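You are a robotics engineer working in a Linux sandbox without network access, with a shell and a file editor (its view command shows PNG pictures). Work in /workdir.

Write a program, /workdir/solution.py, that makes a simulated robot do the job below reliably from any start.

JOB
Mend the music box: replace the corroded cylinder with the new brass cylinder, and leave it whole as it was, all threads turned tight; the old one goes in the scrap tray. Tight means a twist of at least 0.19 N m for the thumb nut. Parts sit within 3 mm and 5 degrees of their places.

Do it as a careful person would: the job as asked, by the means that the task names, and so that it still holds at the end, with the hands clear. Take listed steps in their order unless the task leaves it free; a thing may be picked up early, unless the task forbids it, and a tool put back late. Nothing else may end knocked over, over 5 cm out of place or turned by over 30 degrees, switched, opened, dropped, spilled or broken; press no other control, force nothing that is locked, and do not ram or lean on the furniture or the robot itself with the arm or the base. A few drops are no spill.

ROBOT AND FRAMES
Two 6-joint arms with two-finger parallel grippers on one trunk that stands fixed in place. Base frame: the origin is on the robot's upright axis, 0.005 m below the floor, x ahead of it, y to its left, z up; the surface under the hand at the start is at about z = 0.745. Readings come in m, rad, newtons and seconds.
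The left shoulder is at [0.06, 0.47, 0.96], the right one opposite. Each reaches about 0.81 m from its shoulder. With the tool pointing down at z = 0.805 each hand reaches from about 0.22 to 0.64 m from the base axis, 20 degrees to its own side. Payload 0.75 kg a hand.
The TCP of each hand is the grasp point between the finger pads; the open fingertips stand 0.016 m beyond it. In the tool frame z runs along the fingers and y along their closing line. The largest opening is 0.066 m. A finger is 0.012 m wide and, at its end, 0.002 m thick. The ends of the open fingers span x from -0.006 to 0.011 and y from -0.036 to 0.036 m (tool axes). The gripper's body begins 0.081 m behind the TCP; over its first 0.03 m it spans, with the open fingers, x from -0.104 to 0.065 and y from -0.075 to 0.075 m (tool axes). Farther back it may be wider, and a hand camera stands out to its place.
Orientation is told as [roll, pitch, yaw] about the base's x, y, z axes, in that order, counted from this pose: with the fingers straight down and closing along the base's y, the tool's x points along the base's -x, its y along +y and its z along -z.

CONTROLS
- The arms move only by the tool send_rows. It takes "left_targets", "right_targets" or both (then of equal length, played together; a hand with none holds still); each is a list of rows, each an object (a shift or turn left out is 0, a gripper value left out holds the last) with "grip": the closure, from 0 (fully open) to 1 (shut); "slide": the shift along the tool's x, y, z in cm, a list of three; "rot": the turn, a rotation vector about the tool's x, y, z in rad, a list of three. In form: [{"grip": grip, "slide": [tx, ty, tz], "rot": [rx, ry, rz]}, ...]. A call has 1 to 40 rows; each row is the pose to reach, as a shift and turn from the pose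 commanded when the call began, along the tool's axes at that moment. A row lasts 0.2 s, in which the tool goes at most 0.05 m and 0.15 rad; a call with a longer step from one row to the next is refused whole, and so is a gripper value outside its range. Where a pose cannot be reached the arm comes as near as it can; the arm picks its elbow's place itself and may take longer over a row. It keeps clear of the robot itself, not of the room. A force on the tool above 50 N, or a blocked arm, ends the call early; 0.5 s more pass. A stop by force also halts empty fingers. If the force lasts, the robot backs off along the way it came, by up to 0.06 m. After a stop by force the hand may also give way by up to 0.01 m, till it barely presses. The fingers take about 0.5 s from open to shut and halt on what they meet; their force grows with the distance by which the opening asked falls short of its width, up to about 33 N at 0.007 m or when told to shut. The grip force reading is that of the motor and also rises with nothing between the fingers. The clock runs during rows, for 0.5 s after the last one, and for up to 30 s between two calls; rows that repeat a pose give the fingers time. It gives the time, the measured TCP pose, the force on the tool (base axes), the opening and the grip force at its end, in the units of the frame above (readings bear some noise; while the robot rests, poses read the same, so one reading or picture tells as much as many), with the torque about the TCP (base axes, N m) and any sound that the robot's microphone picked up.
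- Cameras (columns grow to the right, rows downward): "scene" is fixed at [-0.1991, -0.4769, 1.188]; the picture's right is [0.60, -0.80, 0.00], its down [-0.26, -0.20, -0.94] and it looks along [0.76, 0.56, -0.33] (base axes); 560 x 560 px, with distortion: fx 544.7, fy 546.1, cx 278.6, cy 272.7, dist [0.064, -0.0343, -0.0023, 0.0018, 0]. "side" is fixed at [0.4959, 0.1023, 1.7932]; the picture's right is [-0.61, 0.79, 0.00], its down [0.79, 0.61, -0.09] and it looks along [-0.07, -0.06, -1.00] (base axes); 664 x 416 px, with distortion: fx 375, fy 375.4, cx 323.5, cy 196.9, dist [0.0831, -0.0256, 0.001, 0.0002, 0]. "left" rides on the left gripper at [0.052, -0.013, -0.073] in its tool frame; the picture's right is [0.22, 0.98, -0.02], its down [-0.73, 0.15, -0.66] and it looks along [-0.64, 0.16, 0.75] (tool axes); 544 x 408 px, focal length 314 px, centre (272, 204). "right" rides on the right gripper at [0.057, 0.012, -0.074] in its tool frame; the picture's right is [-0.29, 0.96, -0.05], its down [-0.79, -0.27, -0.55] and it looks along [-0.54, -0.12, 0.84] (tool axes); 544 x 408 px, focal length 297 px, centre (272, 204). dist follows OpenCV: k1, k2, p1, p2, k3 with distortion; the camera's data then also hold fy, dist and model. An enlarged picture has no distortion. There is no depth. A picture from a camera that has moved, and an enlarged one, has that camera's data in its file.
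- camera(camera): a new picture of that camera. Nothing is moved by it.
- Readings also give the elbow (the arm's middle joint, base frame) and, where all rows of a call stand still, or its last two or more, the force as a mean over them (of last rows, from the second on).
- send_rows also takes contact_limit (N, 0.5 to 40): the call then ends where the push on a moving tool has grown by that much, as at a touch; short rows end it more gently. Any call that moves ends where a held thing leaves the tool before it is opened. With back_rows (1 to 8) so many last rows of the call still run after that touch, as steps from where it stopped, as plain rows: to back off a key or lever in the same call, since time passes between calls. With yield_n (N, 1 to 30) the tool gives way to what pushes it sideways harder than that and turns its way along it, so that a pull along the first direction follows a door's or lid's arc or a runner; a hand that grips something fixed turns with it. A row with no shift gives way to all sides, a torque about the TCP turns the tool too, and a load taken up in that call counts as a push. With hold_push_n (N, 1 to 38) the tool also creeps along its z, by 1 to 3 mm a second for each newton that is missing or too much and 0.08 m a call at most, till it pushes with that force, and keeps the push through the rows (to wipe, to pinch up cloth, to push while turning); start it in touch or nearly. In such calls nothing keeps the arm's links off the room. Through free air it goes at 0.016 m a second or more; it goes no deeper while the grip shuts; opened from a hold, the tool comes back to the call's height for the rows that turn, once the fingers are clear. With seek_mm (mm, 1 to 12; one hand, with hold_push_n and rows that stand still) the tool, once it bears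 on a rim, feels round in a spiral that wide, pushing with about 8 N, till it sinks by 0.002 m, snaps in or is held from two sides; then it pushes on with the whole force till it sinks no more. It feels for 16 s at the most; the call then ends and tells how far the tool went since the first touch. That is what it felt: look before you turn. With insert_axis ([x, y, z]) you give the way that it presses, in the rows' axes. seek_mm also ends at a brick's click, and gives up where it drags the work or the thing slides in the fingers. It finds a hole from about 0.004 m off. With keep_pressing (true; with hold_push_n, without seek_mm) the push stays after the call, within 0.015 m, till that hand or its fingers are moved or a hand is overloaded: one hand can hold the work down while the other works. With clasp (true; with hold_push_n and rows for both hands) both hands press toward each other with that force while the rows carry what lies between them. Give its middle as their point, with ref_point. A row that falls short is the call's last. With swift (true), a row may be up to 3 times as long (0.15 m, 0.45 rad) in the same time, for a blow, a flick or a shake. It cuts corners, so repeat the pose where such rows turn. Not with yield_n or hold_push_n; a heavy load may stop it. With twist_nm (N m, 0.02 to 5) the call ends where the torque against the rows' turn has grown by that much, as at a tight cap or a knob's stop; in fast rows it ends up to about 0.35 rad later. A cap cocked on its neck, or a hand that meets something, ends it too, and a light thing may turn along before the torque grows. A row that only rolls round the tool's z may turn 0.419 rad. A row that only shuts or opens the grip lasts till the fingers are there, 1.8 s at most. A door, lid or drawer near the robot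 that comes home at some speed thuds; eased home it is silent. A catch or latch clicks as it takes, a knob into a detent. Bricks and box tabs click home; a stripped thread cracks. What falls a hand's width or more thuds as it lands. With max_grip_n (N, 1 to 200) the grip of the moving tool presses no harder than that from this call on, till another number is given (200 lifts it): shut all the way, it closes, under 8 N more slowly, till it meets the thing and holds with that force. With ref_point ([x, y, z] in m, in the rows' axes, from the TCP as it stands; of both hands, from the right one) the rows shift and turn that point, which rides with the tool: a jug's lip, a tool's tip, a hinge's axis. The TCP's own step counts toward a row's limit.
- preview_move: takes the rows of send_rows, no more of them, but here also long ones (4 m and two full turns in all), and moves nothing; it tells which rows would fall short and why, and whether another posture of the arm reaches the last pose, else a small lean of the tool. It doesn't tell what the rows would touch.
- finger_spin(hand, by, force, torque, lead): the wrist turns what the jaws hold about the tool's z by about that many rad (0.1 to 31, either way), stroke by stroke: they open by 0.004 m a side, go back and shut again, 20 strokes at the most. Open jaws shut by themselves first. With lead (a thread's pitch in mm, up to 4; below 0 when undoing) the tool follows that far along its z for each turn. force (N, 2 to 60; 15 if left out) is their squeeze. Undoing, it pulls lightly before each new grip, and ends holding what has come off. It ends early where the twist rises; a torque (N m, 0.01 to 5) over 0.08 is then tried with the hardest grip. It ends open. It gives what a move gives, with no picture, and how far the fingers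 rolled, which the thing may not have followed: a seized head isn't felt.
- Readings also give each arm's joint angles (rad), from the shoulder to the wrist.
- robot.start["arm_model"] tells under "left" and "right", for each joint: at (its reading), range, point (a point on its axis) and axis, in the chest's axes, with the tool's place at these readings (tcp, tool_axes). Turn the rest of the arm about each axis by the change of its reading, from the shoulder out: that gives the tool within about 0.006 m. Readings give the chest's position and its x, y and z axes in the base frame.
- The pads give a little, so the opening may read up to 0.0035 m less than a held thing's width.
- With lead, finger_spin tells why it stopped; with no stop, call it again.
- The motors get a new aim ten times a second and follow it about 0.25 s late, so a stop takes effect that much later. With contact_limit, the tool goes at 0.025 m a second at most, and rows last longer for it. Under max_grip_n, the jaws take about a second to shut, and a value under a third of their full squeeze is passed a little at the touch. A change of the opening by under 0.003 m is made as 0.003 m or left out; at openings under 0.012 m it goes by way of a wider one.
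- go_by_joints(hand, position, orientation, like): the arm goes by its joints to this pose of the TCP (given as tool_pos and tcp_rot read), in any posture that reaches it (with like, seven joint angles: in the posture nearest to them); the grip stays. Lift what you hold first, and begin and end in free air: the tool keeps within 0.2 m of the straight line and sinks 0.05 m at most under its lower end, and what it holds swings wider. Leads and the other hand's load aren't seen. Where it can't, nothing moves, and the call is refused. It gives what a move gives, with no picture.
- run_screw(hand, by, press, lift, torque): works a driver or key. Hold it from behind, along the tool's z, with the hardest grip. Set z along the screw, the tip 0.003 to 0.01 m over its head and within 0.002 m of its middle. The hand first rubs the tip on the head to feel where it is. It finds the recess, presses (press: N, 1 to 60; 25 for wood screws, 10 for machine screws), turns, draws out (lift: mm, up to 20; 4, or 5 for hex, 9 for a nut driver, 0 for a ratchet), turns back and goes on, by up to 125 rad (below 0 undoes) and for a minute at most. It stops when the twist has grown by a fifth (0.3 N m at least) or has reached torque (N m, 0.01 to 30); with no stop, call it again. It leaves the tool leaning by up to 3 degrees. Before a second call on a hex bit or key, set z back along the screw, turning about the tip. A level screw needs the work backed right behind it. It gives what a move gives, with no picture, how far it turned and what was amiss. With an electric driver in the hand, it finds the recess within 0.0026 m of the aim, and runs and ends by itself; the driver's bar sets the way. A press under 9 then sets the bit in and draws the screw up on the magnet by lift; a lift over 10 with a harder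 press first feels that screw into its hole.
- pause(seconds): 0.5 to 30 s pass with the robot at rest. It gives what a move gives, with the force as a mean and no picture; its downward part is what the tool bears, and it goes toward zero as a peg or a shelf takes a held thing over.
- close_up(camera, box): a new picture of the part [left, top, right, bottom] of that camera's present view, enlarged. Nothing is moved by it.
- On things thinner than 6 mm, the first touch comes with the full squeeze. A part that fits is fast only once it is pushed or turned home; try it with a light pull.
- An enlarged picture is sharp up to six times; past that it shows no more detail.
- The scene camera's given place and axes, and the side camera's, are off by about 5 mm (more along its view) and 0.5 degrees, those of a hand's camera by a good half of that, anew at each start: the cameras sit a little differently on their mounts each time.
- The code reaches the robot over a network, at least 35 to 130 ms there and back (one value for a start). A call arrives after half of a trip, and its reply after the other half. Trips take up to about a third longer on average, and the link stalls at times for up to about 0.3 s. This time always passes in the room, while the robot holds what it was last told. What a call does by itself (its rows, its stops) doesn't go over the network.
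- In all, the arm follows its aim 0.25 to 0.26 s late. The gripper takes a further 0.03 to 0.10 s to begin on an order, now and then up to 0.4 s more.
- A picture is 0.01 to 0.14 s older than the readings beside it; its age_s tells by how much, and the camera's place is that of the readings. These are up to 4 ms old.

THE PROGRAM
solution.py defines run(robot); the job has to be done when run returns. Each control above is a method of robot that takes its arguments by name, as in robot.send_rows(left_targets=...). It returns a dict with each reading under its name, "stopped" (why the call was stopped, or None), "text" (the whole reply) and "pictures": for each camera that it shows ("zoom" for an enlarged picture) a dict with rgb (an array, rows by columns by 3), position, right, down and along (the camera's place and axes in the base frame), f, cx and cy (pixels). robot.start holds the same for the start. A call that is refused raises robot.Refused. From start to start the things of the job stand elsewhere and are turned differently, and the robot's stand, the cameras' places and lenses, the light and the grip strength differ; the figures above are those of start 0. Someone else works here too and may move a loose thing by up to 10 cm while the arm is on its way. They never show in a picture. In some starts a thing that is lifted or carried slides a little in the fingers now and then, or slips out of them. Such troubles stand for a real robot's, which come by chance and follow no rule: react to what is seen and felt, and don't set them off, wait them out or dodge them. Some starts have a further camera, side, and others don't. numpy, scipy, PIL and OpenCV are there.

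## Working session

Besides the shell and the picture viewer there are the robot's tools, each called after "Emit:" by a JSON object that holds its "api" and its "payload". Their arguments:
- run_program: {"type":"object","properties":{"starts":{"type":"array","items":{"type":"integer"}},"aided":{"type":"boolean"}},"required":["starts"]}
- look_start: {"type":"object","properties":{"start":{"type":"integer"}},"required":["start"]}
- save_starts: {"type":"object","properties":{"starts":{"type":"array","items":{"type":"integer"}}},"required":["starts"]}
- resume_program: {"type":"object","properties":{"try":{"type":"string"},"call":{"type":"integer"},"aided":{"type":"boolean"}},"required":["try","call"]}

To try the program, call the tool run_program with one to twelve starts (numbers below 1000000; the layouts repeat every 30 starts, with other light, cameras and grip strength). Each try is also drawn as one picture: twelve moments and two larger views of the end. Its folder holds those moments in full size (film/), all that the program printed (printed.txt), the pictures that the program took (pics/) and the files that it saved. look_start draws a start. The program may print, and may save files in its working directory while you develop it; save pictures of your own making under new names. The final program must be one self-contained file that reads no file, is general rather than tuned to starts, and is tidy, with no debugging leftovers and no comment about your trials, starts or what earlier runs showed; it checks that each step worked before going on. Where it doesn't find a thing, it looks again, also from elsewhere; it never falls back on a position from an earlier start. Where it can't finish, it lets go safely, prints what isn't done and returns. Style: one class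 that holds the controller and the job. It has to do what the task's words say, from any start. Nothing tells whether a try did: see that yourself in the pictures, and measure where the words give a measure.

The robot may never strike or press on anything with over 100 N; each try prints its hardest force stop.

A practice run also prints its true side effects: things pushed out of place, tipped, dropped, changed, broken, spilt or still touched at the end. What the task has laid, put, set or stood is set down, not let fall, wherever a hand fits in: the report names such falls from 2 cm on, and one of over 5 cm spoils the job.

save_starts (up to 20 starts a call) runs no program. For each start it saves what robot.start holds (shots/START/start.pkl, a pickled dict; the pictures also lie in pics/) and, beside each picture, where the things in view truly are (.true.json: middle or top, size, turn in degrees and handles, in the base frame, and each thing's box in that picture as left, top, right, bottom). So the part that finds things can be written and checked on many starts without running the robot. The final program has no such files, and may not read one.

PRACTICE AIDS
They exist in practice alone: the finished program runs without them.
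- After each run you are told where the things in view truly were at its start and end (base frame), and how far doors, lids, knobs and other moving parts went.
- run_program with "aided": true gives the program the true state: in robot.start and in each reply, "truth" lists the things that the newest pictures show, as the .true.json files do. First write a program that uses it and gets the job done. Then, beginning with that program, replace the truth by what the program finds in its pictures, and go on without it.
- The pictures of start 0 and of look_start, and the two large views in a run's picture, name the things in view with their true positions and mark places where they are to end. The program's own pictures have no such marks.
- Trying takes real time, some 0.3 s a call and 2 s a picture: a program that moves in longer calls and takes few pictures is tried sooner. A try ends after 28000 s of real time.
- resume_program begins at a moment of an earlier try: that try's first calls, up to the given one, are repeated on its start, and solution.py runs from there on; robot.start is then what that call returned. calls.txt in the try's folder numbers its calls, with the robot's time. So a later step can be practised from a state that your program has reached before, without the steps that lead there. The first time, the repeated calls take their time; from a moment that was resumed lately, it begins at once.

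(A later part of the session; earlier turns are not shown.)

View /workdir/v/a.png

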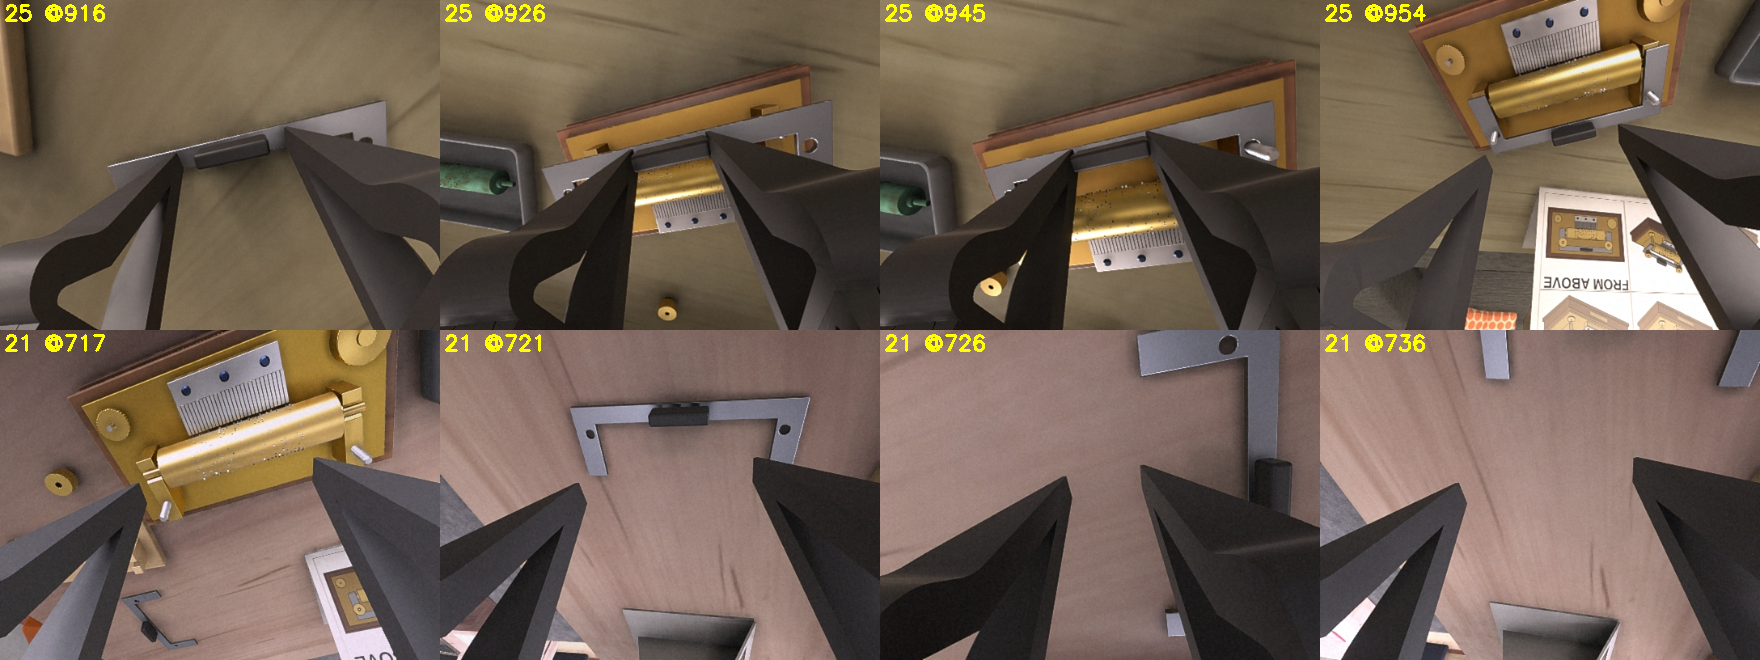

